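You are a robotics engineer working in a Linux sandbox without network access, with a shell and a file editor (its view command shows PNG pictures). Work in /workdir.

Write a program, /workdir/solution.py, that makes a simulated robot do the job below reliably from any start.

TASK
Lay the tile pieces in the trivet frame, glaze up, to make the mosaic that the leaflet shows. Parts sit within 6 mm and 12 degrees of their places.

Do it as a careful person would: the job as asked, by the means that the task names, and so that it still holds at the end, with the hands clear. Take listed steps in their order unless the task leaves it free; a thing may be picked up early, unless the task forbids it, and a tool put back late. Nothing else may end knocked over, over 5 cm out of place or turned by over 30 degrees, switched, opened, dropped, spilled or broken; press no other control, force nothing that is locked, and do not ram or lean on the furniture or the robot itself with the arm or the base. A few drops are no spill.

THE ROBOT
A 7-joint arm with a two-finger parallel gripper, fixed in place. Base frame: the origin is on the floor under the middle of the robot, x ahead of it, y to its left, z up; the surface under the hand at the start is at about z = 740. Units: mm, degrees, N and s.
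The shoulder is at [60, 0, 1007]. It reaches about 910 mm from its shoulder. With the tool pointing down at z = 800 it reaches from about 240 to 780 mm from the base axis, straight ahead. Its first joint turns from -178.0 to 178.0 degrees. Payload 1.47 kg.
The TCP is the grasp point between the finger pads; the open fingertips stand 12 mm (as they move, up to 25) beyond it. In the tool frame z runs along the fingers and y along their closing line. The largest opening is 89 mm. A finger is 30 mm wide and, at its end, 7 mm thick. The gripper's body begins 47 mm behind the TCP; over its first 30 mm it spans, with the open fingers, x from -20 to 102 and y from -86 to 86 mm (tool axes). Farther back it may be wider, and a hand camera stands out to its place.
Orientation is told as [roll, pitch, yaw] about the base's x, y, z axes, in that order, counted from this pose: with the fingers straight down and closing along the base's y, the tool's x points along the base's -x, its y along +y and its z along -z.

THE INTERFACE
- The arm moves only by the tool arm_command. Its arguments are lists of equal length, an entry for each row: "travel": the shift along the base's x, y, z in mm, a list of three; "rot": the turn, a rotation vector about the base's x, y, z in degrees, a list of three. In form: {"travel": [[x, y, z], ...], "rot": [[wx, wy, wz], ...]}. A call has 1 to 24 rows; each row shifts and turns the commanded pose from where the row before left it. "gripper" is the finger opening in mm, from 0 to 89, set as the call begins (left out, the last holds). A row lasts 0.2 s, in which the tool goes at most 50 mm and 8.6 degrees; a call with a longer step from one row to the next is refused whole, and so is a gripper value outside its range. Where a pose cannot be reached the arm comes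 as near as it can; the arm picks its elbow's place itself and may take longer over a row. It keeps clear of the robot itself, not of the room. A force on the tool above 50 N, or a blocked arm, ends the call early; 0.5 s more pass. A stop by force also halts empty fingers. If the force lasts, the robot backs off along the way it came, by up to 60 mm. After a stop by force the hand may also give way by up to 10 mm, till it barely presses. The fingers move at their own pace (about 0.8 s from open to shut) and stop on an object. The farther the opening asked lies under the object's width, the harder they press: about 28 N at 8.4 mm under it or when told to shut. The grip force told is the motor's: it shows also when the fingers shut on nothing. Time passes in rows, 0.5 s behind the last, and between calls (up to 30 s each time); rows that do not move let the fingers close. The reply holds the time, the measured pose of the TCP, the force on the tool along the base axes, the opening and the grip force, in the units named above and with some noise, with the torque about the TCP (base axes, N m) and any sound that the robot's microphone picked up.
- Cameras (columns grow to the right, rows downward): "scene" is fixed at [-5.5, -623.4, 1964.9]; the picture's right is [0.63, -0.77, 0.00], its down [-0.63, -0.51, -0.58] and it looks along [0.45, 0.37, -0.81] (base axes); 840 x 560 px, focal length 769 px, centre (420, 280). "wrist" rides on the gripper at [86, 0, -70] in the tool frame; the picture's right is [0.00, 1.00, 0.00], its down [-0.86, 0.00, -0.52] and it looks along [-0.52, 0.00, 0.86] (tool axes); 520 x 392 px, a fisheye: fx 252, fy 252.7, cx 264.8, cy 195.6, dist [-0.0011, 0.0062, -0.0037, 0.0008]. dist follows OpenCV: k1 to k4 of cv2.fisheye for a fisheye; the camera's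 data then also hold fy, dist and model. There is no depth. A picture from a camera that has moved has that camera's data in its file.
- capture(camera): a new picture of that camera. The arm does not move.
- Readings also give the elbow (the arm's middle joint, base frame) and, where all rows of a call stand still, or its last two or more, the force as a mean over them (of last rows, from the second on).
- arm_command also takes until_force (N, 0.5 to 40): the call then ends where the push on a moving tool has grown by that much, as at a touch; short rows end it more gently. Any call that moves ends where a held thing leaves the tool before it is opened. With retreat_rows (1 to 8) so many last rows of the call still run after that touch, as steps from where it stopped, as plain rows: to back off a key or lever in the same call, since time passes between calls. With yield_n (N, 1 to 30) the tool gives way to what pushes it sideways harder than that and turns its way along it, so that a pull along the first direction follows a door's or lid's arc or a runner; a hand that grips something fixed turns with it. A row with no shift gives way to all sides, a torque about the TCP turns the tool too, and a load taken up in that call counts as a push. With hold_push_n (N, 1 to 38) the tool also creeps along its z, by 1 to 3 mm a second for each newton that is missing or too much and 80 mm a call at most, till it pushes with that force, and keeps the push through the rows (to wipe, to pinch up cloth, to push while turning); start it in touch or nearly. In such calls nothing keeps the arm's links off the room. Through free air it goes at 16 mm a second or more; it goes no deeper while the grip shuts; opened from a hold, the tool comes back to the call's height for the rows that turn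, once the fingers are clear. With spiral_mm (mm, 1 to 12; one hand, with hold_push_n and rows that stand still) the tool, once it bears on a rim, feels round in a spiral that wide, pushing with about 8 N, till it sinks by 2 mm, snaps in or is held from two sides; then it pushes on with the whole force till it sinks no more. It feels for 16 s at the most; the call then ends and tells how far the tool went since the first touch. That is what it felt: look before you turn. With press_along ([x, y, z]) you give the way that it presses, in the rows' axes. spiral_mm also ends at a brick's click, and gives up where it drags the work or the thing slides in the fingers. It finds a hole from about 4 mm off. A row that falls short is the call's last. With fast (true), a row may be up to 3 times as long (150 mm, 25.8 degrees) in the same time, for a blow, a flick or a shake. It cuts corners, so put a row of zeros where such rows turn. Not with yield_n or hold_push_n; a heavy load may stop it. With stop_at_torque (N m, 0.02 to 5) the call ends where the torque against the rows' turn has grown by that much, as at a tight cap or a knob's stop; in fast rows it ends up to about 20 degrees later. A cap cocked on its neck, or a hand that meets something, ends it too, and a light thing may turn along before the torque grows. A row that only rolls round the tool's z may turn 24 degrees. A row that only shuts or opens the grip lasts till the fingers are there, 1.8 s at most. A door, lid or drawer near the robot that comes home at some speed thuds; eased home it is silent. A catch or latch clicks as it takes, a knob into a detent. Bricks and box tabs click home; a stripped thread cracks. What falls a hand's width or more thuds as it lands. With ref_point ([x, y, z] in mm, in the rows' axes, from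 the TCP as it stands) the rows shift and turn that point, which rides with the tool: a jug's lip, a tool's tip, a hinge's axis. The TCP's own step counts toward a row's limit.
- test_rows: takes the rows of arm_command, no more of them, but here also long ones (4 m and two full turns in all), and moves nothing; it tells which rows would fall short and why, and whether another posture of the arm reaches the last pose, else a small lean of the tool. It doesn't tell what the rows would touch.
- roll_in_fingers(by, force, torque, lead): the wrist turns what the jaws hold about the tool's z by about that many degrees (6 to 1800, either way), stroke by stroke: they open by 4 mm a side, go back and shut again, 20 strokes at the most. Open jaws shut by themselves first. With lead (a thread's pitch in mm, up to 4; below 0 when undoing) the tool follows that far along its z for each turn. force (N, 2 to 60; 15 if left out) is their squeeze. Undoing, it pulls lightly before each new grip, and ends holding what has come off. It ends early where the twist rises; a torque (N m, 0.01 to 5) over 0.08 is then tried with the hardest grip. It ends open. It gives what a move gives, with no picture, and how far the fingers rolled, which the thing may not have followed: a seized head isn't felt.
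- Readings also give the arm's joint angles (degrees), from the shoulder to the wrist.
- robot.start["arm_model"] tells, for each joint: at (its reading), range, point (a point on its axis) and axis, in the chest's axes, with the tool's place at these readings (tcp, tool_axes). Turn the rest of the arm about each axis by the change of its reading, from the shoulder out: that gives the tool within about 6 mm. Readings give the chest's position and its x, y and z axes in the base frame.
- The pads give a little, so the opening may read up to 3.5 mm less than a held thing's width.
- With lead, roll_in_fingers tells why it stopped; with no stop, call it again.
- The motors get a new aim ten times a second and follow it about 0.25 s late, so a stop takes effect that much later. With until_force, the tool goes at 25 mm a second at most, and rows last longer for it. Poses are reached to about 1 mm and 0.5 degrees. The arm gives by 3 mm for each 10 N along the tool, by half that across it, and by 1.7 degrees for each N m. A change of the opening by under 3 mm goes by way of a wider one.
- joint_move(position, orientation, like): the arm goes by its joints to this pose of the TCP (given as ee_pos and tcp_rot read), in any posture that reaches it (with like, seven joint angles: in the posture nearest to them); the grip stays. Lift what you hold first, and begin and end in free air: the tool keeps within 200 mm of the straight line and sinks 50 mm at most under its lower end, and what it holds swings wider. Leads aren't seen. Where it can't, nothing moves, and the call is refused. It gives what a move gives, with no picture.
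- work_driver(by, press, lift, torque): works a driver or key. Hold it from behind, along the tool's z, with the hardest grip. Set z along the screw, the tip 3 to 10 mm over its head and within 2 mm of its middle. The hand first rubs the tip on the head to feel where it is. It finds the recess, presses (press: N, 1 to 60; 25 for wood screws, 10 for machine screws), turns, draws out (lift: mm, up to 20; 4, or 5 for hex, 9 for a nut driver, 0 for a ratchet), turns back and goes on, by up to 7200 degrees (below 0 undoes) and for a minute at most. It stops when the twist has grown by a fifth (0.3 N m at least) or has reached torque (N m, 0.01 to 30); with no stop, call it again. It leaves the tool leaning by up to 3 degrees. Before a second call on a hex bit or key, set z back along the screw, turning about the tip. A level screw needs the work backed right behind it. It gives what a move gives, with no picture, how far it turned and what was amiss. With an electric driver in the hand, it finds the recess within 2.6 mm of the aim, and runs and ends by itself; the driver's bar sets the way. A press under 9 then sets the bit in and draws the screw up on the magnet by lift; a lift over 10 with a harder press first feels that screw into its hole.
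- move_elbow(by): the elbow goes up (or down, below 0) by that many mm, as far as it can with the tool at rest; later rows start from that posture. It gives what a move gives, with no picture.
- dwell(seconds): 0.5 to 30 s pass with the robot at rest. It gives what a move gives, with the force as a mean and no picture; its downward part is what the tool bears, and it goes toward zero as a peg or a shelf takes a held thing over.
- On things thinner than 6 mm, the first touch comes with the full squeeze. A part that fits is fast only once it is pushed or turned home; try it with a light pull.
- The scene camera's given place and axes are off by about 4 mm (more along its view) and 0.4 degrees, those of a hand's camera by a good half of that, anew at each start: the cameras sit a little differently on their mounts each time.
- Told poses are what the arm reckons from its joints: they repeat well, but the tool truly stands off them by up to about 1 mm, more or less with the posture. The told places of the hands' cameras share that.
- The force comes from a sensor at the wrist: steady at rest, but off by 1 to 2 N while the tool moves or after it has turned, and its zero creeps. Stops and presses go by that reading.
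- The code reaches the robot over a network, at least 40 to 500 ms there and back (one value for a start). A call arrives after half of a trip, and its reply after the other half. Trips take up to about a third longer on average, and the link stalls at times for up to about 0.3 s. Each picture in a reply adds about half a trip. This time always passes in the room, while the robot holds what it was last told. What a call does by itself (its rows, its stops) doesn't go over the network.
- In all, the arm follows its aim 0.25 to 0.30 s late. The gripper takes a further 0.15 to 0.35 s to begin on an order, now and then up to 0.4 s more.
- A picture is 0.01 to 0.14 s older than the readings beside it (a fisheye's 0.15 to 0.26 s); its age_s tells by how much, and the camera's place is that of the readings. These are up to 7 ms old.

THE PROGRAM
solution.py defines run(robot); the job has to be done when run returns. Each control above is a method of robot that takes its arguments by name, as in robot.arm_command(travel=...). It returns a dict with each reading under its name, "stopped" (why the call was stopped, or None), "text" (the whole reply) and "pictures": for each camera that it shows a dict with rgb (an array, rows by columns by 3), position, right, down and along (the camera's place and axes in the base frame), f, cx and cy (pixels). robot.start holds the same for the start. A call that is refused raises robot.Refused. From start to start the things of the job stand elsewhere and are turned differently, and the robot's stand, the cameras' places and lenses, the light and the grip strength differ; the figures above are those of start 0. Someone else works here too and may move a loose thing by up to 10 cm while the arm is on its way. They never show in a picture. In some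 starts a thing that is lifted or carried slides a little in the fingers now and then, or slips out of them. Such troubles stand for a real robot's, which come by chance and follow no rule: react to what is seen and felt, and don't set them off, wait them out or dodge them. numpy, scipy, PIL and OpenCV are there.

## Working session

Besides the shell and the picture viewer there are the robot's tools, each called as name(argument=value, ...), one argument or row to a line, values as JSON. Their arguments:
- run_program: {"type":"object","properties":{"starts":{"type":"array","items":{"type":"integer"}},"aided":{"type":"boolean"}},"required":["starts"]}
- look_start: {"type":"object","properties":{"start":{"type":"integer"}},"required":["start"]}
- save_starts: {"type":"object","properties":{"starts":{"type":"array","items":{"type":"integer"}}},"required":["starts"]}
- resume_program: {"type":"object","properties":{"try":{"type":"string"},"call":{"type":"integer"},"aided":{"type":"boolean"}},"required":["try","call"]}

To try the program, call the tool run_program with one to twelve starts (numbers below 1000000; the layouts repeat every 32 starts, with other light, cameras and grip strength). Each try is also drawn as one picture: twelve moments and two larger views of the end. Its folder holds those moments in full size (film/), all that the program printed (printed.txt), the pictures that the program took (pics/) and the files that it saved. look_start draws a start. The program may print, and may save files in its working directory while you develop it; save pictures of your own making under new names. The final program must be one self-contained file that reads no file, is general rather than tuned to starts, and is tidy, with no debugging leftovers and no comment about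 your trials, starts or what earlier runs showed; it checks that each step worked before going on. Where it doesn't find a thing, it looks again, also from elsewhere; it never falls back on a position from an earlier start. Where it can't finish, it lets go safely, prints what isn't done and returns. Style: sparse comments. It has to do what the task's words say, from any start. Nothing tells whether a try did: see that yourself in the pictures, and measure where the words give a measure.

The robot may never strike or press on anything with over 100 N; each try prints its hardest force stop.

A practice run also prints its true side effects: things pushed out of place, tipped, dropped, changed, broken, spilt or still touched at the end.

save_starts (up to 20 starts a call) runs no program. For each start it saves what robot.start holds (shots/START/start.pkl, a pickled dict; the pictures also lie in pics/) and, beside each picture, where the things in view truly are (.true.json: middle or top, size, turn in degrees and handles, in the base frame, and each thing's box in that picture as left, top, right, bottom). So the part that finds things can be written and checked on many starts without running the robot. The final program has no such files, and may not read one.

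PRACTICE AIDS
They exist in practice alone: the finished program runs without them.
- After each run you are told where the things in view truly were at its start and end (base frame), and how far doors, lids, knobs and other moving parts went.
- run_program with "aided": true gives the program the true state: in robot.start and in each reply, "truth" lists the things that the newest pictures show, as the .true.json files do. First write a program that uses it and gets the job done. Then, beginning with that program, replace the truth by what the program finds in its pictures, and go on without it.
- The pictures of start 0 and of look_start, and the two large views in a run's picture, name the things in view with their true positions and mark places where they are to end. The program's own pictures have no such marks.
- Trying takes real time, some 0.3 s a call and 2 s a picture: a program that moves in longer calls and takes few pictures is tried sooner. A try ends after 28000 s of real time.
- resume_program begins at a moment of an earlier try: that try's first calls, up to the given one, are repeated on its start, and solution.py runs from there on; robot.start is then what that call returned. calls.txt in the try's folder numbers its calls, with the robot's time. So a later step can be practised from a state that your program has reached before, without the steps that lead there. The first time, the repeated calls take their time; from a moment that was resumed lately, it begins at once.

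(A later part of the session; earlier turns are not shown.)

```bash
cd /workdir && cat dev/p0_head.py dev/p0_mosaic.py dev/p1_geom.py dev/p2_arm.py dev/p3_view.py; cat build.sh dev/hooks.py dev/ed.py
```

```text
"""Lays the tile pieces in the trivet frame, step by step as the leaflet shows.

The hand camera finds the frame, the pieces and whatever stands in the way. Each piece is
gripped by its upper half, measured in the fingers against the frame, lowered into its place
and checked there. Lengths are in mm, angles in degrees, poses are 4 x 4 matrices.
"""
from collections import namedtuple

import cv2
import numpy as np
from scipy.spatial.transform import Rotation

# The leaflet's view from above, about the frame's middle, in the order of its steps.
MOSAIC = [
    ("large", "green", [(-56.5, 31.9), (-4.9, 45.0), (-7.9, 68.6), (-66.3, 68.6)]),
    ("small", "yellow", [(-88.6, 10.9), (-58.6, 29.0), (-69.1, 68.6), (-88.6, 68.6)]),
    ("small", "red", [(57.0, 33.5), (88.6, 48.1), (88.6, 68.6), (54.0, 68.6)]),
    ("small", "white", [(18.5, 15.7), (54.4, 32.2), (51.2, 68.6), (29.5, 68.6)]),
    ("small", "blue", [(2.7, 8.5), (15.3, 14.3), (26.7, 68.6), (-5.1, 68.6)]),
    ("large", "white", [(-44.5, -13.2), (0.0, 7.2), (-4.5, 42.3), (-55.8, 29.3)]),
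    ("small", "teal", [(-88.6, -33.5), (-47.0, -14.4), (-57.9, 26.2), (-88.5, 7.7)]),
    ("large", "yellow", [(9.2, -29.8), (56.0, -38.8), (41.3, 23.2), (16.9, 12.0)]),
    ("large", "teal", [(50.8, -5.2), (88.6, -18.0), (88.6, 45.0), (43.8, 24.4)]),
    ("large", "red", [(-88.6, -68.6), (-44.2, -68.6), (-43.4, -15.7), (-88.6, -36.5)]),
    ("large", "orange", [(-40.8, -28.5), (4.4, -40.8), (13.8, 10.6), (-40.6, -14.5)]),
    ("small", "orange", [(65.9, -68.6), (88.6, -68.6), (88.6, -20.9), (51.6, -8.4)]),
    ("large", "blue", [(2.2, -68.6), (63.1, -68.6), (56.7, -41.7), (8.8, -32.5)]),
    ("small", "green", [(-41.4, -68.6), (-0.6, -68.6), (3.9, -43.6), (-40.9, -31.3)]),
]
HUES = {"red": (-15, 15), "orange": (13, 33), "yellow": (35, 58), "green": (80, 145),
        "teal": (152, 205), "blue": (205, 260)}
TABLE, THICK, BEVEL = 740.0, 10.0, 0.7
FRAME_OUT, FRAME_IN, FLOOR, RIM = (98.0, 78.0), (90.0, 70.0), 12.0, 17.0
LEAFLET_WIDTH, LEAFLET_HEIGHT, LEAFLET_LEAN = 420.0, 297.0, 30.0

SHOULDER = np.array([60.0, 0.0, 1007.0])
STRETCH, FOLD = 643.0, 250.0
WRIST_BACK, WRIST_SIDE, ROLL_LIMIT = 247.0, 76.0, 158.0
PAD, MAX_OPENING = 15.0, 89.0

GRID = 3.0
CELLS = np.stack(np.meshgrid(np.arange(180.0, 1060.0, GRID), np.arange(-780.0, 780.0, GRID),
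                             indexing="ij"), -1)


# ---------------------------------------------------------------- geometry

def wrap(angle):
    return (angle + 180.0) % 360.0 - 180.0


def unit(v):
    return v / (np.linalg.norm(v, axis=-1, keepdims=True) + 1e-12)


def direction(angle):
    a = np.radians(angle)
    return np.stack([np.cos(a), np.sin(a)], -1)


def bearing(v):
    return np.degrees(np.arctan2(v[..., 1], v[..., 0]))


def rigid(axes, origin):
    T = np.eye(4)
    T[:3, :3], T[:3, 3] = axes, origin
    return T


def flat_pose(x, y, z, yaw):
    c, s = direction(yaw)
    return rigid([[c, -s, 0], [s, c, 0], [0, 0, 1]], [x, y, z])


def step_pose(d):
    return rigid(Rotation.from_rotvec(d[3:6], degrees=True).as_matrix(), d[:3])


def inv(T):
    return rigid(T[:3, :3].T, -T[:3, :3].T @ T[:3, 3])


def apply(T, points):
    return points @ T[:3, :3].T + T[:3, 3]


def yaw_of(T):
    return float(bearing(T[:2, 0]))


def slope_of(T):
    return float(np.degrees(np.arccos(np.clip(T[2, 2], -1, 1))))


def levelled(T, z):
    return flat_pose(T[0, 3], T[1, 3], z, yaw_of(T))


def apart(A, B):
    return float(np.linalg.norm(A[:2, 3] - B[:2, 3])), abs(wrap(yaw_of(A) - yaw_of(B)))


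def at_height(xy, z):
    xy = np.asarray(xy, float)
    return np.concatenate([xy, np.broadcast_to(z, xy.shape[:-1])[..., None]], -1)


def rectangle(x0, x1, y0, y1):
    return np.array([[x0, y0], [x1, y0], [x1, y1], [x0, y1]], float)


def normals_of(outline):
    along = unit(np.roll(outline, -1, 0) - outline)
    return np.stack([along[:, 1], -along[:, 0]], 1)


def along_outline(outline, spacing):
    return np.concatenate([
        np.linspace(a, b, int(np.linalg.norm(b - a) / spacing) + 1, endpoint=False)
        for a, b in zip(outline, np.roll(outline, -1, 0))])


class Prism:
    """A convex outline between two heights, as half-spaces in the base frame."""

    def __init__(self, T, outline, low, high, grow=0.0):
        sides = normals_of(outline)
        normals = np.vstack([at_height(sides, 0.0), [[0, 0, 1], [0, 0, -1]]])
        limits = np.r_[(sides * outline).sum(1), high, -low] + grow
        self.normals = normals @ T[:3, :3].T
        self.limits = limits + self.normals @ T[:3, 3]

    def gap(self, points):
        return (points @ self.normals.T - self.limits).max(-1)

    def hides(self, eye, points):
        rate = (points - eye) @ self.normals.T
        rate[np.abs(rate) < 1e-9] = 1e-9
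        cross = (self.limits - self.normals @ eye) / rate
        enter = np.where(rate < 0, cross, 0.0).max(-1)
        leave = np.where(rate > 0, cross, 1.0).min(-1)
        return enter < leave


def tip_depth(opening):
    """How far the fingertips stand beyond the TCP; they swing on 55 mm links."""
    return np.sqrt(55.0 ** 2 - (opening / 2 - 9.0) ** 2) - 29.8


def azimuth(points):
    return bearing(points[..., :2] - SHOULDER[:2])


def tool_axes(heading, tilt):
    """Heading: where the camera's side points. Tilt: how far the fingers lean that way."""
    heading, tilt = np.broadcast_arrays(heading, tilt)
    h, t = direction(heading), direction(tilt)
    x = at_height(h * t[..., :1], t[..., 1])
    z = at_height(h * t[..., 1:], -t[..., 0])
    return np.stack([x, np.cross(z, x), z], -1)


def stance(point, roll, tilt):
    """A tool pose as x, y, z, heading, tilt, given by the wrist's roll from straight outward."""
    point = np.asarray(point, float)
    return np.r_[point, azimuth(point) - roll, tilt]


def stance_pose(s):
    return rigid(tool_axes(s[3], s[4]), s[:3])


def stance_of(T):
    heading = azimuth(T[:3, 3]) + wrap(bearing(T[:2, 1]) + 90.0 - azimuth(T[:3, 3]))
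    return np.r_[T[:3, 3], heading, np.degrees(np.arcsin(T[2, 0]))]


def raised(s, dz):
    return s + np.array([0, 0, dz, 0, 0])


def between(a, b, mm=40.0, degrees=8.0):
    count = max(np.linalg.norm(b[:3] - a[:3]) / mm, np.linalg.norm(b[3:] - a[3:]) / degrees)
    return np.linspace(a, b, int(count) + 2)[1:]


# ---------------------------------------------------------------- arm

class Arm:
    def __init__(self, robot):
        self.robot = robot
        self.state = robot.start
        self.mount = np.eye(4)
        self.camera_to_tool = inv(camera_pose(robot.start["pictures"]["wrist"])) @ self.pose

    @property
    def pose(self):
        turn = Rotation.from_euler("xyz", self.state["tcp_rot"], degrees=True).as_matrix()
        return rigid(turn @ np.diag([-1.0, 1.0, -1.0]), self.state["ee_pos"])

    @property
    def stance(self):
        T = self.pose
        near = azimuth(T[:3, 3]) - self.state["joint angles"][6]
        heading = near + wrap(bearing(T[:2, 1]) + 90.0 - near)
        return np.r_[T[:3, 3], heading, np.degrees(np.arcsin(T[2, 0]))]

    @property
    def opening(self):
        return float(self.state["grip_width"])

    def follow(self, poses, rest=0, **options):
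        """Goes through the poses, one a row; returns why it was stopped, or None."""
        chain = [self.pose] + list(poses)
        chain += chain[-1:] * rest
        rows = [((b[:3, 3] - a[:3, 3]).tolist(),
                 Rotation.from_matrix(b[:3, :3] @ a[:3, :3].T).as_rotvec(degrees=True).tolist())
                for a, b in zip(chain, chain[1:])]
        for first in range(0, len(rows), 24):
            travel, rot = map(list, zip(*rows[first:first + 24]))
            self.state = self.robot.arm_command(travel=travel, rot=rot, **options)
            if self.state["stopped"]:
                return self.state["stopped"]
        return None

    def go(self, *stances, mm=40.0, **options):
        path = [self.stance]
        for s in stances:
            path.extend(between(path[-1], s, mm))
        return self.follow([stance_pose(s) for s in path[1:]], **options)

    def shift(self, target, mm=40.0, **options):
        here = self.pose
        turn = Rotation.from_matrix(target[:3, :3] @ here[:3, :3].T).as_rotvec(degrees=True)
        travel = target[:3, 3] - here[:3, 3]
        count = int(max(np.linalg.norm(travel) / mm, np.linalg.norm(turn) / 6.0)) + 1
        poses = [rigid(Rotation.from_rotvec(turn * f, degrees=True).as_matrix() @ here[:3, :3],
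                       here[:3, 3] + travel * f) for f in np.arange(1, count + 1) / count]
        return self.follow(poses, **options)

    def settle(self, target, within):
        """Comes to the pose from one side again and again, so that the joints' play repeats."""
        along = 2.5 * direction(azimuth(target[:3, 3]) + 90.0)
        for _ in range(4):
            error = inv(target) @ self.pose
            log('    settle', self.pose[:3, 3] - target[:3, 3], Rotation.from_matrix(error[:3, :3]).as_rotvec(degrees=True))  #DEV
            if np.linalg.norm(error[:3, 3]) < within and abs(yaw_of(error)) < within:
                break
            away = [flat_pose(*f * along, 6.0 * f, 0) @ target @ flat_pose(0, 0, 0, 1.5 * f)
                    for f in (1.0, 1.0, 0.6, 0.3, 0.0)]
            stopped = self.follow(away, rest=1)
            if stopped:
                return stopped
        return None

    def rise(self, dz, **options):
        return self.shift(flat_pose(0, 0, dz, 0) @ self.pose, **options)

    def grip(self, opening):
        opening = float(np.clip(opening, 0.0, MAX_OPENING))
        return self.follow([], rest=5, gripper=opening)

    def raise_elbow(self):
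        if abs(self.state["joint angles"][2]) > 18.0:
            try:
                self.state = self.robot.move_elbow(by=150)
            except self.robot.Refused:
                pass

    def look(self):
        picture = self.robot.capture(camera="wrist")["pictures"]["wrist"]
        return View(picture, self.mount, self.camera_to_tool, self.opening)


# ---------------------------------------------------------------- pictures

def camera_pose(picture):
    u, _, v = np.linalg.svd(np.array([picture[k] for k in ("right", "down", "along")], float).T)
    return rigid(u @ v, picture["position"])


class View:
    """A picture of the hand camera; mount is the correction of the camera's told pose."""

    def __init__(self, picture, mount, camera_to_tool, opening):
        self.rgb = np.asarray(picture["rgb"], np.float32)
        self.told = camera_pose(picture)
        self.mount = mount
        self.white = table_colour(self)
        self.tool = self.told @ camera_to_tool
        self.focal = np.array([picture["f"], picture["fy"]], float)
        self.centre = np.array([picture["cx"], picture["cy"]], float)
        self.dist = np.r_[np.asarray(picture["dist"], float)[::-1], 1.0]
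        self.hand = [Prism(self.tool, rectangle(-37, 37, -90, 90), -150, -46)]
        inner, tip = opening / 2, tip_depth(opening)
        for side in (-1, 1):
            for half, near, far, end in ((16, 1.2, 9, 1), (16, 1.2, 15, -14), (19, 0, 42, -42)):
                y0, y1 = sorted((side * (inner + near), side * (inner + far)))
                self.hand.append(Prism(self.tool, rectangle(-half, half, y0, y1), -60, tip + end))

    @property
    def camera(self):
        return self.told @ self.mount

    def project(self, points, camera=None):
        q = apply(inv(self.camera if camera is None else camera), points)
        r = np.hypot(q[..., 0], q[..., 1]) + 1e-9
        angle = np.arctan2(r, q[..., 2])
        scale = angle * np.polyval(self.dist, angle ** 2) / r
        return self.centre + self.focal * q[..., :2] * scale[..., None]

    def on_plane(self, pixels, z):
        q = (pixels - self.centre) / self.focal
        bent = np.linalg.norm(q, axis=-1)
        angle = bent
        for _ in range(4):
            angle = bent / np.polyval(self.dist, angle ** 2)
        camera = self.camera
        rays = at_height(unit(q) * np.sin(angle)[..., None], np.cos(angle)) @ camera[:3, :3].T
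        return camera[:3, 3] + rays * ((z - camera[2, 3]) / np.minimum(rays[..., 2:], -0.05))

    def sees(self, points, solids=(), border=5.0):
        pixels = self.project(points)
        size = np.array(self.rgb.shape[1::-1])
        seen = ((pixels > border) & (pixels < size - 1 - border)).all(-1)
        seen &= np.linalg.norm(pixels - self.centre, axis=-1) < 272.0 - border
        eye = self.camera[:3, 3]
        for solid in [*self.hand, *solids]:
            seen[seen] = ~solid.hides(eye, points[seen])
        return seen

    def sample(self, pixels):
        grid = pixels.reshape(len(pixels), -1, 2).astype(np.float32)
        colours = cv2.remap(self.rgb, grid[..., 0], grid[..., 1], cv2.INTER_LINEAR)
        return colours.reshape(pixels.shape[:-1] + (3,))


#!/bin/bash
cd /workdir
if [ "$1" = final ]; then cat dev/p[0-9]_*.py | grep -v '#DEV$' > solution.py
else cat dev/p[0-9]_*.py dev/hooks.py > solution.py; fi
python -c "import ast;ast.parse(open('solution.py').read())" && wc -l solution.py


import pickle as _pk

_LOG = []; _VIEWS = []
def _fmt(a):
    if isinstance(a, (float, np.floating)): return '%.2f' % a
    if isinstance(a, (list, tuple, np.ndarray)): return '[' + ' '.join(_fmt(b) for b in a) + ']'
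    return str(a)
def log(*a):
    line = ' '.join(_fmt(x) for x in a)
    _LOG.append(line)
    open('log.txt', 'a').write(line + '\n')
_look = Arm.look
def _look2(self):
    r = self.robot.capture(camera="wrist"); p = r["pictures"]["wrist"]
    _VIEWS.append((len(_LOG), p, self.state, self.mount.copy(), r.get('truth')))
    open('log.txt', 'a').write('    #view %d\n' % (len(_VIEWS) - 1))
    return View(p, self.mount, self.camera_to_tool, self.opening)
Arm.look = _look2
def dump(job):
    _pk.dump(dict(start=job.arm.robot.start, views=_VIEWS, log=_LOG, frame=job.frame.pose, table=job.table,
                  seats={p.name: p.seat for p in job.pieces}), open('log.pkl', 'wb'))
    print('time', job.arm.state['time'], 'views', len(_VIEWS), 'troubles', sum('TROUBLE' in l for l in _LOG))
def sub(f,a,b):
    s=open('/workdir/dev/'+f).read(); assert s.count(a)==1,(f,s.count(a),a); open('/workdir/dev/'+f,'w').write(s.replace(a,b))
def block(f,start,end,new):
    s=open('/workdir/dev/'+f).read(); assert s.count(start)==1,(f,s.count(start),start); a=s.index(start); b=s.index(end,a+1) if end else len(s)
    open('/workdir/dev/'+f,'w').write(s[:a]+new+s[b:])
```

```bash
cd /workdir && cat dev/p4_fit.py dev/p5_find.py
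```

```text
# ---------------------------------------------------------------- fitting edges

class Edges:
    """Short stretches of a body's level edges, in its own axes."""

    def __init__(self, outline, z, length, skip, inward=False):
        mid, half, out = [], [], []
        for a, b, normal in zip(outline, np.roll(outline, -1, 0), normals_of(outline)):
            along = unit(b - a)
            a, b = a + skip * along, b - skip * along
            count = max(1, round(np.linalg.norm(b - a) / length))
            for k in range(count):
                mid.append(a + (b - a) * (k + 0.5) / count)
                half.append((b - a) / count / 2)
                out.append(-normal if inward else normal)
        self.mid, self.half, self.out = at_height(mid, z), at_height(half, 0), at_height(out, 0)

    def facing(self, view, T):
        """Whether the camera looks onto the wall under each stretch."""
        return ((apply(inv(T), view.camera[:3, 3]) - self.mid) * self.out).sum(1) > 0

    def in_sight(self, view, T, solids, aside=0.0):
        return np.logical_and(*(view.sees(apply(T, self.mid + aside * self.out + end), solids)
                                for end in (self.half, -self.half)))

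    def across(self, view, T):
        """Each stretch in the picture: its middle, its run and its outward normal."""
        middle, ahead, behind, outside = (view.project(apply(T, self.mid + step))
                                          for step in (0.0, self.half, -self.half, self.out))
        normals = unit(ahead - behind)[:, ::-1] * [1, -1]
        normals *= np.sign(((outside - middle) * normals).sum(1))[:, None]
        return middle, ahead - behind, normals


class Marks:
    """The steps in colour that a picture shows across the stretches, within reach pixels."""

    def __init__(self, view, T, edges, use, reach, shade=1.0, brighter=False, outermost=False):
        self.view, self.points = view, edges.mid[use]
        self.centres, along, self.normals = (a[use] for a in edges.across(view, T))
        count = 2 * int(np.ceil(reach))
        self.offsets = np.arange(-count, count + 1) / 2.0
        self.peaks = np.zeros((len(self.points), len(self.offsets)))
        self.found = np.zeros(len(self.points), bool)
        self.shifts = np.zeros(len(self.points))
        if not len(self.points):
            return
        offsets = np.arange(-count - 3, count + 4) / 2.0
        grid = (self.centres[:, None, None] + self.normals[:, None, None] * offsets[:, None]
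                + along[:, None, None] * np.linspace(-0.42, 0.42, 7)[:, None, None])
        profile = view.sample(grid).mean(1)
        profile -= (1.0 - shade) * profile.mean(-1, keepdims=True)
        step = profile[:, 2:] - profile[:, :-2]
        size = np.linalg.norm(step, axis=-1)
        if brighter:
            size *= step.sum(-1) > 0
        inner = size[:, 2:-2]
        self.peaks = inner * ((inner >= size[:, 1:-3]) & (inner > size[:, 3:-1]) & (inner > 3.0))
        clear = self.peaks > 0.45 * size.max(1, keepdims=True)
        self.found = clear.any(1)
        last = len(self.offsets) - 1 - clear[:, ::-1].argmax(1)
        pick = np.where(np.broadcast_to(outermost, use.shape)[use], last, clear.argmax(1)) + 2
        rows, window = np.arange(len(pick)), pick[:, None] + np.arange(-2, 3)
        weight = (step[rows[:, None], window] * unit(step[rows, pick])[:, None]).sum(-1)
        weight = np.maximum(weight - 0.4 * weight[:, 2:3], 0.0) + 1e-9
        self.shifts = (weight * offsets[window + 1]).sum(1) / weight.sum(1)

    def offsets_at(self, T, camera=None):
        seen = self.view.project(apply(T, self.points), camera)
        return ((seen - self.centres) * self.normals).sum(1)

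    def errors(self, T, camera=None):
        return (self.offsets_at(T, camera) - self.shifts)[self.found]

    def votes(self, T, moves, blur):
        """How many stretches fall on a step after each move in x, y and yaw."""
        rates = [self.offsets_at(T @ flat_pose(x, y, 0.0, yaw)) for x, y, yaw in np.eye(3)]
        index = np.rint(2.0 * (moves @ np.array(rates) - self.offsets[0])).astype(int)
        nearness = np.maximum(1.0 - np.abs(self.offsets[:, None] - self.offsets) / blur, 0.0)
        support = ((1.0 - np.exp(-self.peaks / 12.0))[:, :, None] * nearness).max(1, initial=0.0)
        return support[np.arange(len(support)), np.clip(index, 0, len(self.offsets) - 1)].sum(1)


def solve(errors, sigma, scale, start=None):
    """Robust least squares about a prior of zero; a sigma of 0 holds that unknown still."""
    sigma = np.asarray(sigma, float)
    free = np.flatnonzero(sigma)
    x = np.zeros(len(sigma)) if start is None else np.array(start, float)
    base = errors(x)
    slopes = np.stack([(errors(x + 0.01 * np.eye(len(x))[k]) - base) / 0.01 for k in free], 1)
    prior = np.diag(sigma[free] ** -2.0)
    step = np.zeros(len(free))
    for width in (4 * scale, 2 * scale, scale, scale, scale):
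        weight = 1.0 / (1.0 + ((base + slopes @ step) / width) ** 2) ** 2
        normal = slopes.T @ (slopes * weight[:, None]) + prior
        step = -np.linalg.solve(normal, slopes.T @ (weight * base) + prior @ x[free])
    x[free] += step
    return x


def vote(marks_at, guess, mm, degrees, pixels_per_mm):
    """The pose within that shift and turn of the guess that the most edges speak for."""
    steps = np.linspace(-1.0, 1.0, 17)
    moves = np.stack(np.meshgrid(steps, steps, steps), -1).reshape(-1, 3)
    total = -0.7 * (moves ** 2).sum(1)
    moves = moves * [mm, mm, degrees]
    for marks in marks_at(guess, 2.0 + pixels_per_mm * (mm + 0.4 * degrees)):
        total = total + marks.votes(guess, moves, 1.6 + pixels_per_mm * mm / 12.0)
    x, y, yaw = moves[total.argmax()]
    return guess @ flat_pose(x, y, 0.0, yaw)


class Fit:
    """The pose near a guess at which a body's edges best lie on those in the pictures."""

    def __init__(self, marks_at, guess, sigma, reaches):
        x = np.zeros(6)
        for reach in reaches:
            marks = marks_at(guess @ step_pose(x), reach)

            def errors(d):
                return np.concatenate([m.errors(guess @ step_pose(d)) for m in marks])

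            x = solve(errors, sigma, max(0.9, reach / 4), x)
        self.pose = guess @ step_pose(x)
        self.marks = marks  #DEV
        miss = np.abs(errors(x))
        self.tried = sum(len(m.points) for m in marks)
        self.hits = int((miss < 1.0).sum())
        self.score = self.hits / max(self.tried, 1)
        self.merit = np.maximum(1.0 - (miss / 1.2) ** 2, 0.0).sum() / (self.tried + 3)


FLAT = (30, 30, 0, 0, 0, 30)
STEADY = (30, 30, 0.4, 0.3, 0.3, 30)
FREE = (30, 30, 10, 15, 15, 30)
NEAR, WIDE = ((2.5, 4.0),), ((8.0, 14.0), (2.5, 4.0))


class Piece:
    """A tile piece; its own origin is the middle of its glazed face."""

    def __init__(self, size, colour, corners):
        corners = np.array(corners, float)
        m = cv2.moments(corners.astype(np.float32))
        middle = np.array([m["m10"], m["m01"]]) / m["m00"]
        self.name, self.colour, self.area = f"{size} {colour} piece", colour, m["m00"]
        self.outline = corners - middle
        self.place = flat_pose(*middle, FLOOR + THICK, 0.0)
        self.top = Edges(self.outline, -BEVEL, 5.0, 1.5)
        self.bottom = Edges(self.outline, -THICK, 5.0, 1.5)
        self.pose = None
        self.seat = None

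    def solid(self, T, grow=0.0):
        return Prism(T, self.outline, -THICK, 0.0, grow)

    def marks(self, view, T, reach, solids=()):
        """Marks on the glaze's edge, and on the foot of the sides that show."""
        middle, _, normals = self.top.across(view, T)
        side = ((view.project(apply(T, self.bottom.mid)) - middle) * normals).sum(1)
        shade = 1.0 if self.colour == "white" else 0.3
        return [Marks(view, T, self.top, self.top.in_sight(view, T, solids), reach, shade,
                      outermost=(side < 0.7) | (side > 4.5)),
                Marks(view, T, self.bottom, self.bottom.in_sight(view, T, solids) & (side > 4.5),
                      reach, 0.5, outermost=True)]

    def fit(self, views, guess, sigma=FLAT, spans=NEAR, solids=()):
        def marks_at(T, reach):
            return [m for view in views for m in self.marks(view, T, reach, solids)]

        distance = min(np.linalg.norm(guess[:3, 3] - view.camera[:3, 3]) for view in views)
        for mm, degrees in spans:
            guess = vote(marks_at, guess, mm, degrees, views[0].focal[0] / distance)
        fit = Fit(marks_at, guess, sigma, (4, 3, 2, 2) if sigma == FREE else (2, 2))
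        fit.distance = distance
        fit.good = fit.score > 0.65 and fit.hits > 0.45 * len(self.top.mid)
        return fit

    def shows(self, view, T, solids=()):
        """The shares of the face that are in sight, and of those that have its colour."""
        ring = along_outline(self.outline, 8.0)
        points = apply(T, at_height(np.vstack([0.8 * ring, 0.45 * ring]), 0.0))
        seen = view.sees(points, solids)
        if seen.sum() < 4:
            return 0.0, 0.0
        match = has_colour(view.sample(view.project(points[seen])) / view.white, self.colour, 0.12)
        return float(seen.mean()), float(match.mean())


def mismatch(piece, A, B):
    """How far, seen from above, the piece's corners lie apart at the two poses, at most."""
    corners = at_height(piece.outline, 0.0)
    return float(np.linalg.norm((apply(A, corners) - apply(B, corners))[:, :2], axis=1).max())


# ---------------------------------------------------------------- finding things

def hue_saturation(colours):
    hsv = cv2.cvtColor(colours.reshape(1, -1, 3).astype(np.float32), cv2.COLOR_RGB2HSV)
    return np.moveaxis(hsv.reshape(colours.shape), -1, 0)


def has_colour(colours, name, level):
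    """Colours are relative to the table's; a higher level asks for a purer one."""
    hue, saturation, value = hue_saturation(colours)
    if name == "white":
        return (saturation < 0.2) & (value > 1.08 + level)
    low, high = HUES[name]
    purity = level * (1.0 if low > 60 else 1.9)
    return ((hue - low) % 360 < high - low) & (saturation > purity) & (value > 0.45)


def table_colour(view):
    pixels = view.rgb[10:230:4, 70:450:4].reshape(-1, 3)
    _, saturation, value = hue_saturation(pixels)
    grey = pixels[(saturation < 0.25) & (value > 70)]
    if len(grey) < 100:
        return np.full(3, 130.0, np.float32)
    return np.median(grey[grey.sum(1) <= np.percentile(grey.sum(1), 70)], axis=0)


def match_outline(piece, ring):
    """The piece's likeliest positions and turns on a blob's rim, with the mean misfit of each."""
    m = cv2.moments(ring.astype(np.float32))
    middle = np.array([m["m10"], m["m01"]]) / m["m00"]
    sides = normals_of(piece.outline)
    limits = (sides * piece.outline).sum(1)
    yaws = np.arange(0.0, 360.0, 4.0)
    turned = direction(bearing(sides)[None] + yaws[:, None])
    misfit = np.abs((turned @ (ring - middle).T - limits[:, None]).max(1)).mean(1)
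    dips = np.flatnonzero((misfit <= np.roll(misfit, 1)) & (misfit < np.roll(misfit, -1)))
    return [(misfit[k], middle, yaws[k]) for k in dips[np.argsort(misfit[dips])][:2]]


def blobs(view, colour, z):
    """Rims of the patches of one colour, on the plane at height z."""
    colours = cv2.GaussianBlur(view.rgb, (0, 0), 0.7) / view.white
    for level in (0.3, 0.18, 0.42) if colour != "white" else (0.3, 0.18, 0.45, 0.6):
        mask = has_colour(colours, colour, level).astype(np.uint8)
        mask = cv2.morphologyEx(mask, cv2.MORPH_OPEN, np.ones((3, 3), np.uint8))
        for contour in cv2.findContours(mask, cv2.RETR_EXTERNAL, cv2.CHAIN_APPROX_NONE)[0]:
            if len(contour) >= 30:
                ring = view.on_plane(contour[::len(contour) // 60 + 1, 0].astype(float), z)[:, :2]
                yield ring, abs(cv2.contourArea(ring.astype(np.float32)))


def likely_poses(view, piece, z, slack):
    """Poses at which a patch of the piece's colour has about its shape, with their misfits."""
    eye = view.camera[:3, 3]
    found = []
    for ring, area in blobs(view, piece.colour, z):
        if abs(area / piece.area - 1.0) > 0.16 * slack:
            continue
        if np.linalg.norm(ring.mean(0) - eye[:2]) > 1.8 * (eye[2] - z):
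            continue
        for misfit, middle, yaw in match_outline(piece, ring):
            pose = flat_pose(*middle, z, yaw)
            if misfit < slack and all(mismatch(piece, pose, T) > 3.0 for _, T in found):
                found.append((misfit, pose))
    return found


def sightings(view, piece, z):
    """Fits of the piece to whatever has its colour and shape and lies flat at that height."""
    fits = [piece.fit([view], pose) for _, pose in likely_poses(view, piece, z, 2.2)]
    return [f for f in fits if f.good and f.score > 0.72 and piece.shows(view, f.pose)[1] > 0.6]


def triangulate(piece, views, guess, eye, table):
    """The best fit in two pictures along the line of sight from eye, flat or sloping."""
    def along_sight(z):
        xyz = eye + (guess[:3, 3] - eye) * (eye[2] - z) / (eye[2] - guess[2, 3])
        return flat_pose(*xyz, yaw_of(guess))

    def best_of(starts):
        return max((piece.fit(views, T, FREE, WIDE) for T in starts), key=lambda fit: fit.merit)

    best = best_of(along_sight(table + height) for height in range(10, 35, 4))
    if best.score < 0.85:
        leans = [step_pose(np.r_[0, 0, 0, slope * direction(angle), 0])
                 for slope in (11, 22) for angle in range(0, 360, 60)]
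        best = best_of([best.pose] + [along_sight(best.pose[2, 3]) @ lean for lean in leans])
    return best


class Frame:
    """The trivet frame; its own origin is on the table under its middle."""

    def __init__(self):
        self.outer = rectangle(-FRAME_OUT[0], FRAME_OUT[0], -FRAME_OUT[1], FRAME_OUT[1])
        self.inner = rectangle(-FRAME_IN[0], FRAME_IN[0], -FRAME_IN[1], FRAME_IN[1])
        # The bars are rounded, so their edges show a little off the corners.
        outward = np.sign(self.inner)
        self.lip = Edges(self.inner + 0.35 * outward, RIM, 10.0, 6.0, inward=True)
        self.foot = Edges(self.inner - 0.25 * outward, FLOOR, 10.0, 6.0, inward=True)
        self.brim = Edges(self.outer - 0.55 * outward, RIM, 10.0, 4.0)
        self.pose = None

    def solid(self, grow=0.0):
        return Prism(self.pose, self.outer, 0.0, RIM, grow)

    def walls(self):
        (a, b), (c, d) = FRAME_OUT, FRAME_IN
        bars = ((-a, a, d, b), (-a, a, -b, -d), (c, a, -b, b), (-a, -c, -b, b))
        return [Prism(self.pose, rectangle(*bar), 0.0, RIM) for bar in bars]

    def marks(self, view, T, reach, solids=()):
        eye = view.camera[:3, 3]
        marks = []
        for edges in [self.lip, self.foot] + [self.brim] * (reach <= 4):
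            use = edges.facing(view, T) == (edges is self.foot)
            use &= np.linalg.norm(apply(T, edges.mid) - eye, axis=1) < 2.3 * (eye[2] - T[2, 3])
            use &= edges.in_sight(view, T, solids, -1.0) & edges.in_sight(view, T, solids, 3.5)
            marks.append(Marks(view, T, edges, use, reach, brighter=True))
        return marks


def top_view(views, z, solids=()):
    """What each picture shows on a level grid, relative to the table's colour; NaN if unseen."""
    points = at_height(CELLS, z)
    layers = []
    for view in views:
        colours = view.sample(view.project(points)) / view.white
        offset = points - view.camera[:3, 3]
        seen = np.linalg.norm(offset[..., :2], axis=-1) < -1.7 * offset[..., 2]
        seen[seen] = view.sees(points[seen], solids)
        colours[~seen] = np.nan
        layers.append(colours)
    return np.array(layers)


def middle_layer(layers):
    """The median over the pictures that show a cell, the lower one of two."""
    count = np.isfinite(layers).sum(0, keepdims=True)
    return np.take_along_axis(np.sort(layers, axis=0), np.maximum(count - 1, 0) // 2, 0)[0]


def frame_guesses(views, table):
    """Poses at which a dark rim lies between lighter sides, best first."""
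    value = middle_layer(top_view(views, table + RIM).max(-1))
    dark = np.nan_to_num(np.clip((0.85 - value) / 0.3, 0, 1), nan=0.2).astype(np.float32)
    cells = np.arange(-46, 47) * GRID
    offsets = np.stack(np.meshgrid(cells, cells, indexing="ij"), -1)
    found = []
    for yaw in np.arange(-180.0, 0.0, 3.0):
        local = np.abs(offsets @ direction(np.array([yaw, yaw + 90])).T)
        gap = (local - (np.array(FRAME_OUT) + FRAME_IN) / 2).max(-1)
        rim, beside = np.abs(gap) < 4, (np.abs(gap) > 12) & (np.abs(gap) < 22)
        response = cv2.filter2D(dark, -1, (rim / rim.sum() - beside / beside.sum()).astype("f4"))
        i, j = np.unravel_index(response.argmax(), response.shape)
        found.append((response[i, j], flat_pose(*CELLS[i, j], table, yaw)))
    return [T for score, T in sorted(found, key=lambda f: -f[0])[:4] if score > 0.25]


def find_leaflet(views, frame, table):
    """The pose of the middle of the leaflet's foot, x pointing to its back; None if unseen."""
    paper = np.nan_to_num(middle_layer(top_view(views, table).min(-1))) > 1.25
    paper &= frame.solid().gap(at_height(CELLS, table)) > 3
    foot = paper & np.roll(paper, -1, 0) & ~np.roll(paper, 1, 0) & ~np.roll(paper, 3, 0)
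    points = CELLS[foot & (CELLS[..., 0] > frame.pose[0, 3] - 60)] - [GRID / 2, 0]
    best = (0.55 * LEAFLET_WIDTH / GRID, None)
    for yaw in np.arange(-50.0, 50.0, 1.0):
        depth, side = (points @ direction(np.array([yaw, yaw + 90])).T).T
        votes = np.abs(depth[:, None] - depth) < GRID
        if len(points) and votes.sum(1).max() > best[0]:
            line = votes[votes.sum(1).argmax()]
            spots = np.arange(side[line].min(), side[line].max(), GRID)
            count = (np.abs(side[line] - spots[:, None]) < LEAFLET_WIDTH / 2 + GRID).sum(1)
            if count.max() > best[0]:
                middle = flat_pose(depth[line].mean(), spots[count == count.max()].mean(), table, 0)
                best = (count.max(), flat_pose(0, 0, 0, yaw) @ middle)
    return best[1]


def calibrate(views, frame, mount):
    """Finds how the camera sits on the hand from pictures of the frame, and how well each fits."""
    guess, x = frame.pose, np.zeros(12)
    sigma = (3, 3, 3, 0.4, 0.4, 0.4, 30, 30, 0, 0, 0, 30)
    for reach in (16, 10, 5, 3, 2, 2):
        marks = [m for v in views for m in frame.marks(v, frame.pose, reach)]

        def errors(d):
            T, seat = guess @ step_pose(d[6:]), step_pose(d[:6])
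            return np.concatenate([m.errors(T, m.view.told @ seat) for m in marks])

        x = solve(errors, sigma, max(0.6, reach / 4), x)
        mount[:], frame.pose = step_pose(x[:6]), guess @ step_pose(x[6:])
    return [Fit(lambda T, reach: frame.marks(v, T, reach), frame.pose, (1, 1, 0, 0, 0, 0.3),
                (3, 2)).score for v in views]
```

```bash
cd /workdir && cat dev/p6_plan.py; sed -n 286,305p dev/p7_job.py; cat dev/lib.py
```

```text
# ---------------------------------------------------------------- reach and clearance

def wrist_of(stances):
    fingers = tool_axes(stances[:, 3], stances[:, 4])[..., 2]
    top = stances[:, :3] - WRIST_BACK * fingers
    out = top - SHOULDER
    return top, top - WRIST_SIDE * unit(out - (out * fingers).sum(1, keepdims=True) * fingers)


def in_reach(stances, slack=0.0):
    span = np.linalg.norm(wrist_of(stances)[1] - SHOULDER, axis=1)
    roll = azimuth(stances) - stances[:, 3]
    return (span < STRETCH + slack) & (span > FOLD) & (np.abs(roll) < ROLL_LIMIT + 2 * slack)


def unwound(stances):
    """The same stances, with the headings that the wrist's range calls for."""
    stances = np.array(stances, float)
    stances[..., 3] = azimuth(stances) - wrap(azimuth(stances) - stances[..., 3])
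    return stances


def on_tool(stances, points):
    axes = tool_axes(stances[:, 3], stances[:, 4])
    return stances[:, None, :3] + points @ np.swapaxes(axes, 1, 2)


def finger_points(openings, pattern):
    """Rows of x, distance outside the pad and height over the tip, as points on both fingers."""
    w = np.asarray(openings, float)[:, None]
    x, outside, back = np.array(pattern, float).T[:3]
    return np.concatenate([np.stack(np.broadcast_arrays(x, side * (w / 2 + outside),
                                                        tip_depth(w) - back), -1)
                           for side in (-1, 1)], 1)


TIPS = [(x, y, back) for x in np.linspace(-PAD, PAD, 7)
        for y, back in ((0, 0), (7, 0), (0, 12), (10, 12))]
FINGER_BALLS = np.array([(8, 4, 8, 8), (-8, 4, 8, 8), (7, 8, 26, 11), (-7, 8, 26, 11),
                         (0, 17, 45, 17), (0, 25, 61, 17)], float)
BODY_BALLS = np.array([(0, 45, -88, 25), (0, -45, -88, 25), (0, 20, -78, 34), (0, -20, -78, 34),
                       (0, 16, -118, 42), (0, -16, -118, 42), (-48, 0, -130, 25), (0, 0, -165, 48),
                       (0, 0, -205, 48), (92, 0, -80, 33), (62, 0, -118, 18)], float)


class Room:
    """What the hand keeps clear of: the leaflet and the other things on the table."""

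    def __init__(self, table):
        self.table = table
        self.leaflet = None
        self.others = np.zeros(CELLS.shape[:2], bool)
        self.bare = np.ones(CELLS.shape[:2], bool)
        self.tall = 190.0
        self.levels = []

    def chart(self, views, frame, known):
        foot = find_leaflet(views, frame, self.table)
        if foot is not None:
            up = LEAFLET_HEIGHT * direction(90.0 - LEAFLET_LEAN)
            section = np.array([(0, 0), (up[0] + 60, 0), (up[0] + 60, up[1]), up])
            upright = foot @ step_pose(np.array([0, 0, 0, 90.0, 0, 0]))
            self.leaflet = Prism(upright, section, -LEAFLET_WIDTH / 2, LEAFLET_WIDTH / 2)
            known = known + [Prism(upright, section, -LEAFLET_WIDTH / 2, LEAFLET_WIDTH / 2, 8.0)]
        layers = top_view(views, self.table, known)
        value = layers.max(-1)
        saturation = 1.0 - layers.min(-1) / np.maximum(value, 0.05)
        edge = np.nan_to_num(np.hypot(*np.gradient(value, axis=(1, 2)))) / value
        odd = np.maximum.reduce([saturation / 0.2, 0.55 / np.maximum(value, 0.05), edge / 0.1])
        odd = middle_layer(odd)
        self.bare = np.nan_to_num(odd, nan=2.0) < 1.0
        self.others = np.nan_to_num(odd) > 1.0
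        if foot is None:
            self.others |= (np.nan_to_num(middle_layer(value)) > 1.3) & (
                CELLS[..., 0] > frame.pose[0, 3])
        self.forget(known)

    def forget(self, solids):
        """Takes known things out of the map; what is left counts as tall unless it is small."""
        block = np.ones((3, 3), np.uint8)
        gap = np.min([solid.gap(at_height(CELLS, self.table)) for solid in solids], axis=0)
        mask = (self.others & (gap > 6.0)).astype(np.uint8)
        mask = np.where(gap > 20.0, mask, cv2.morphologyEx(mask, cv2.MORPH_OPEN, block))
        _, labels, stats, _ = cv2.connectedComponentsWithStats(
            cv2.morphologyEx(mask, cv2.MORPH_CLOSE, block))
        shadow = np.bincount(labels[gap > 24.0], minlength=len(stats)) == 0
        extent = stats[:, 2:4].max(1) * GRID * ((stats[:, 4] > 10) & ~shadow)
        extent[0] = 0
        self.others = extent[labels] > 0
        self.levels = [cv2.distanceTransform((extent[labels] <= size).astype(np.uint8),
                                             cv2.DIST_L2, 5) * GRID for size in (0, 75)]

    def blocks(self, xy):
        return bool(self.others[np.linalg.norm(CELLS - xy, axis=-1) < 25.0].any())

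    def clearance(self, stances, openings, load=np.zeros((0, 3))):
        """The least distance of the hand, its load and the wrist from them, for each stance."""
        count = len(stances)
        fixed = np.vstack([BODY_BALLS[:, :3], load])
        local = np.concatenate([finger_points(np.broadcast_to(openings, count), FINGER_BALLS),
                                np.broadcast_to(fixed, (count, *fixed.shape))], 1)
        top, wrist = wrist_of(stances)
        forearm = wrist + 90.0 * unit(SHOULDER + [0, 0, 100] - wrist)
        points = np.concatenate([on_tool(stances, local), np.stack([top, wrist, forearm], 1)], 1)
        radii = np.r_[FINGER_BALLS[:, 3], FINGER_BALLS[:, 3], BODY_BALLS[:, 3],
                      np.zeros(len(load)), 52, 58, 55]
        height = points[..., 2] - self.table
        gap = np.where(radii > 12, height, 200.0)
        if self.leaflet is not None:
            gap = np.minimum(gap, self.leaflet.gap(points))
        cell = np.rint((points[..., :2] - CELLS[0, 0]) / GRID).astype(int)
        cell = np.clip(cell, 0, np.array(CELLS.shape[:2]) - 1)
        for distance, tall in zip(self.levels, (40.0, self.tall)):
            aside = np.minimum(distance[cell[..., 0], cell[..., 1]], 500.0)
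            gap = np.minimum(gap, np.hypot(aside, np.maximum(height - tall, 0.0)))
        return (gap - radii).min(1)

    def route(self, start, goal, opening, height, load=np.zeros((0, 3))):
        """Stances that lead from start to goal, crossing the table no lower than height."""
        ends = self.clearance(np.array([start, goal]), opening, load).min()
        best = (-np.inf, None)
        for extra, radius in ((0, 900), (0, 620), (0, 520), (60, 520), (0, 430), (170, 480)):
            a, b = (raised(s, max(height + extra - s[2], 0.0)) for s in (start, goal))
            inner = []
            for s in (a, b):
                out = s[:2] - SHOULDER[:2]
                pulled = SHOULDER[:2] + unit(out) * min(np.linalg.norm(out), radius)
                inner.append(np.r_[pulled, max(s[2], height + extra), s[3:]])
            way = [raised(start, max(height - start[2], 0.0)), *inner,
                   raised(goal, max(height - goal[2], 0.0)), goal]
            way = [s for s, last in zip(way, [start] + way) if np.abs(s - last).max() > 0.5]
            way = way or [goal]
            path = np.vstack([between(p, q, 15.0) for p, q in zip([start] + way, way)])
            worst = self.clearance(path, opening, load).min() - 100 * (~in_reach(path, 4.0)).any()
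            if worst >= min(ends - 1.0, 15.0):
                return way
            best = max(best, (worst, way), key=lambda option: option[0])
        return best[1] if best[0] > min(ends - 1.0, 3.0) else None


def finger_room(stances, openings, solids):
    """The least distance of the fingertips from the solids, for each stance."""
    points = on_tool(stances, finger_points(np.broadcast_to(openings, len(stances)), TIPS))
    gap = np.full(len(stances), 50.0)
    for solid in solids:
        near = solid.gap(stances[:, :3]) < 110.0
        if near.any():
            gap[near] = np.minimum(gap[near], solid.gap(points[near]).min(1))
    return gap


# ---------------------------------------------------------------- grips

def pad_span(tilt, depth):
    """Middle and half length of the part of a leaning pad that lies well on a piece's side."""
    cos, sin = direction(max(abs(tilt), 0.01))
    ahead = min((depth - 3.2) * cos / sin, 2 * PAD * cos)
    behind = (depth - 3.2) * sin / cos
    return np.sign(tilt) * (-PAD * cos + (ahead - behind) / 2), (ahead + behind) / 2


def pinch(outline, heading, half):
    """The best way for two pads of that half length to close on the outline, or None.

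    Returns its flaw, the pads' middle along and across the heading, the width between them and
    the width that they pass. A corner that faces a side lying flat on the other pad is flawless.
    """
    turned = outline @ direction(np.array([heading, heading + 90.0])).T
    sides = normals_of(turned)
    xs, middles = np.arange(-48.0, 48.5), np.arange(-26.0, 27.0)
    across = np.where(np.abs(sides[:, 1]) < 1e-6, 1e-6, sides[:, 1])
    y = ((sides * turned).sum(1) - xs[:, None] * sides[:, 0]) / across
    faces = np.where(across > 0, y, 99).min(1), -np.where(across < 0, y, -99).max(1)
    offset = np.where(faces[0] + faces[1] > 0, np.abs(xs - middles[:, None]), 99.0)
    reach, passing, first, last, wedge = [], [], [], [], 0.0
    for face in faces:
        height = np.where(offset <= half, face, -99.0)
        touch = height > height.max(1, keepdims=True) - 0.1
        reach.append(height.max(1))
        passing.append(np.where(offset <= half + 5, face, -99.0).max(1))
        first.append(np.where(touch, xs, 99).min(1))
        last.append(np.where(touch, xs, -99).max(1))
        slope = np.degrees(np.arctan(np.abs(np.gradient(face))))[height.argmax(1)]
        wedge = np.maximum(wedge, slope * (np.abs(first[-1] - middles) > half - 2))
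    width, centre = reach[0] + reach[1], (reach[0] - reach[1]) / 2
    nest = np.maximum(np.minimum(first[0] - first[1], last[1] - last[0]),
                      np.minimum(first[1] - first[0], last[0] - last[1]))
    skew = np.maximum(np.maximum(first[0] - last[1], first[1] - last[0]), 0.0)
    skew = np.degrees(np.arctan2(skew, np.abs(width)))
    flaw = np.where(nest >= 2, np.maximum(7.0 - nest, 0.0), 9.0 + (skew + wedge) / 3)
    flaw += 0.12 * np.abs(middles) + 99 * ((np.maximum(skew, wedge) > 28) | (width < 20))
    k = flaw.argmin()
    passed = 2 * max(passing[0][k] - centre[k], passing[1][k] + centre[k])
    return (flaw[k], middles[k], centre[k], width[k], passed) if flaw[k] < 99 else None


Grip = namedtuple("Grip", "stance width opening fine grips index")


class Grips:
    """Ways to hold a piece, as stances in its own axes, for pairs of tilt and depth."""

    def __init__(self, piece, settings, any_way):
        headings = bearing(normals_of(piece.outline)) + 90.0
        headings = np.r_[headings, headings + 180.0, np.arange(0.0, 360.0, 10.0)[:36 * any_way]]
        rows = []
        for tilt, depth in settings:
            middle, half = pad_span(tilt, depth)
            cos, sin = direction(tilt)
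            for heading in headings:
                found = pinch(piece.outline, heading, half)
                if found is None or found[4] > MAX_OPENING - 8:
                    continue
                flaw, along, across, width, passed = found
                tip = tip_depth(width - 2.0)
                xy = ((along - middle - tip * sin) * direction(heading)
                      + across * direction(heading + 90.0))
                z = tip * cos + PAD * abs(sin) - depth
                rows.append((*xy, z, heading, tilt, flaw, width, min(passed + 13, MAX_OPENING)))
        rows = np.array(rows)
        self.local, (self.flaw, self.width, self.opening) = rows[:, :5], rows[:, 5:].T

    def at(self, T):
        """The stances for a piece lying at T; on a sloping one, by the lower finger."""
        world = self.local.copy()
        world[:, :3] = apply(T, at_height(self.local[:, :2], 0.0))
        world[:, 3] += yaw_of(T)
        sag = np.abs(direction(world[:, 3] + 90.0) @ T[:2, 2]) * self.width / 2
        world[:, 2] += self.local[:, 2] - sag
        return unwound(world)

    def blame(self, index):
        """Marks down a grip that failed, and those like it."""
        turn = np.abs(wrap(self.local[:, 3] - self.local[index, 3]))
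        self.flaw = self.flaw + 5.0 * (turn < 15.0) + 3.0 * (np.arange(len(turn)) == index)


FINE = [(t, min(4.5 + abs(t) / 4.5, 7.8)) for t in (0, 5, 10, 15, 20, 25, 30, -5, -10, -15, -20)]
ROUGH = [(0, 3.8), (12, 6.0)] + [(t, 8.0 + abs(t) / 50.0)
                                 for t in (0, 12, 20, 28, 34, 40, 45, 50, -12, -22)]
HOVER, CARRY = 50.0, 30.0


def stance_cost(room, stances, openings, solids, lift):
    """What speaks against each stance, to be entered from straight above; inf rules it out."""
    cost = np.full(len(stances), np.inf)
    ok = in_reach(stances) & in_reach(raised(stances, lift))
    if ok.any():
        s, w = stances[ok], np.broadcast_to(openings, len(stances))[ok]
        body = np.minimum(room.clearance(s, w), room.clearance(raised(s, lift), w))
        tips = finger_room(s, w, solids)
        roll = np.abs(azimuth(s) - s[:, 3])
        cost[ok] = np.where((body > 5.0) & (tips > 0.5),
                            0.3 * np.maximum(20.0 - body, 0) + 1.5 * np.maximum(4.0 - tips, 0)
                            + 0.15 * np.maximum(roll - 135.0, 0) + 0.004 * roll, np.inf)
    return cost


        x, y, yaw = (a.ravel() for a in np.meshgrid(steps, steps, np.arange(-2.0, 2.1, 0.5)))
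        ring = along_outline(piece.outline, 7.0)
        points = (np.linalg.norm(ring, axis=1)[:, None] * direction(bearing(ring) + yaw[:, None])
                  + np.stack([x, y], 1)[:, None] + piece.place[:2, 3])
        cost = 0.1 * (x ** 2 + y ** 2 + yaw ** 2)
        cost += np.maximum(2.0 + (np.abs(points) - FRAME_IN).max((1, 2)), 0.0) ** 2
        for other in self.pieces:
            if other is not piece and apart(other.place, piece.place)[0] < 85.0:
                there = other.place if other.seat is None else levelled(other.seat, FLOOR + THICK)
                gap = other.solid(there).gap(at_height(points, FLOOR + THICK / 2)).min(1)
                cost += np.maximum(2.4 - gap, 0.0) ** 2 * (0.4 if other.seat is None else 1.0)
        for seat in bumps:
            dx, dy = seat[:2, 3] - piece.place[:2, 3]
            cost += 20.0 * (np.hypot(x - dx, y - dy) < 1.1)
        k = cost.argmin()
        return piece.place @ flat_pose(x[k], y[k], 0.0, yaw[k])

    def release_height(self, piece, tool):
        """How far above its seat the piece is let go, so that the fingers touch nothing."""
        around = [p.solid(p.pose) for p in self.laid(piece)] + self.frame.walls()
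import pickle,sys,glob,json,re
import numpy as np, cv2
def load(parts='p'):
    src=''.join(open(f).read() for f in sorted(glob.glob('/workdir/dev/p[0-9]_*.py')))
    g={'__name__':'sol'}; open('/workdir/out/sol.py','w').write(src); exec(compile(src,'/workdir/out/sol.py','exec'),g); return g
globals().update({k:v for k,v in load().items() if not k.startswith('__')})
class FakeRobot:
    def __init__(s,start): s.start=start
def survey_log(s,run='007'):
    st,log=pickle.load(open(f'/workdir/runs/{run}_start{s}/log.pkl','rb')); arm=Arm(FakeRobot(st))
    return st,arm,[(n,View(p,arm.mount,arm.camera_to_tool,r['grip_width'])) for n,p,r in log]
TRUTH_ORDER=['small red','small white','small yellow','small blue','small green','small orange','small teal','large orange','large green','large blue','large yellow','large red','large teal','large white']
def true_tiles(s,pieces,T=None):
    if T is None: T=json.load(open(f'/workdir/shots/{s}/pics/000_scene.true.json'))['things']
    T=[t for t in T if 'tile' in t['name']]; o={}
    for n,t in zip(TRUTH_ORDER,T):
        p=[p for p in pieces if p.name.startswith(n)][0]; b=(p.outline.min(0)+p.outline.max(0))/2
        o[p.name]=flat_pose(*t['centre'][:2],t['centre'][2]+5,t['yaw'])@flat_pose(-b[0],-b[1],0,0)
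    return o
def draw_marks(v,marks,T,k=3,im=None):
    if im is None: im=cv2.resize(v.rgb.astype(np.uint8),None,fx=k,fy=k,interpolation=cv2.INTER_CUBIC)
    for m in marks:
        if not len(m.points): continue
        for a,b in zip(v.project(apply(T,m.points))[m.found],(m.centres+m.normals*m.shifts[:,None])[m.found]):
            cv2.circle(im,tuple(((a+.5)*k).astype(int)),1,(255,0,255),-1); cv2.circle(im,tuple(((b+.5)*k).astype(int)),1,(0,255,0),-1)
    return im
class Run:
    def __init__(s,folder):
        s.folder=glob.glob(f'/workdir/runs/{folder}*')[0]; s.d=pickle.load(open(s.folder+'/log.pkl','rb')); s.arm=Arm(FakeRobot(s.d['start'])); s.log=s.d['log']
    def view(s,k):
        n,p,st,mount,truth=s.d['views'][k][:5]; v=View(p,getattr(s,'mount',mount),s.arm.camera_to_tool,st['grip_width']); v.state=st; v.truth=truth; v.line=s.log[n] if n<len(s.log) else ''; return v
    def __len__(s): return len(s.d['views'])
def sheet(ims,cols,path='/workdir/out/a.png',labels=None):
    ims=[np.ascontiguousarray(i.astype(np.uint8)) for i in ims]
    for i,l in zip(ims,labels or []): cv2.putText(i,str(l),(4,16),0,.55,(255,255,0),1)
    while len(ims)%cols: ims.append(np.zeros_like(ims[0]))
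    cv2.imwrite(path,np.vstack([np.hstack(ims[i:i+cols]) for i in range(0,len(ims),cols)])[...,::-1])
P={p.name[:-6]:p for p in [Piece(*m) for m in MOSAIC]}
def truth_pose(v,piece,near=None):
    """truth entry of this piece (by size) in the view's truth list"""
    size=piece.outline.max(0)-piece.outline.min(0); b=(piece.outline.min(0)+piece.outline.max(0))/2
    c=[t for t in v.truth or [] if 'tile' in t['name'] and t['name'][:5]==piece.name[:5]]
    c=[t for t in c if np.abs(np.array(t['size'][:2])-size).max()<1.4]
    if not c: return None
    t=min(c,key=lambda t:np.abs(np.array(t['size'][:2])-size).sum())
    return flat_pose(*t['centre'][:2],t['centre'][2]+5,t['yaw'])@flat_pose(-b[0],-b[1],0,0)
def crop(v,piece,T,marks=(),k=4,half=62):
    im=draw_marks(v,marks,T,k); c=((v.project(T[:3,3][None])[0])*k).astype(int)
    im=cv2.copyMakeBorder(im,half*k,half*k,half*k,half*k,0)
    return im[c[1]:c[1]+2*half*k,c[0]:c[0]+2*half*k]
```

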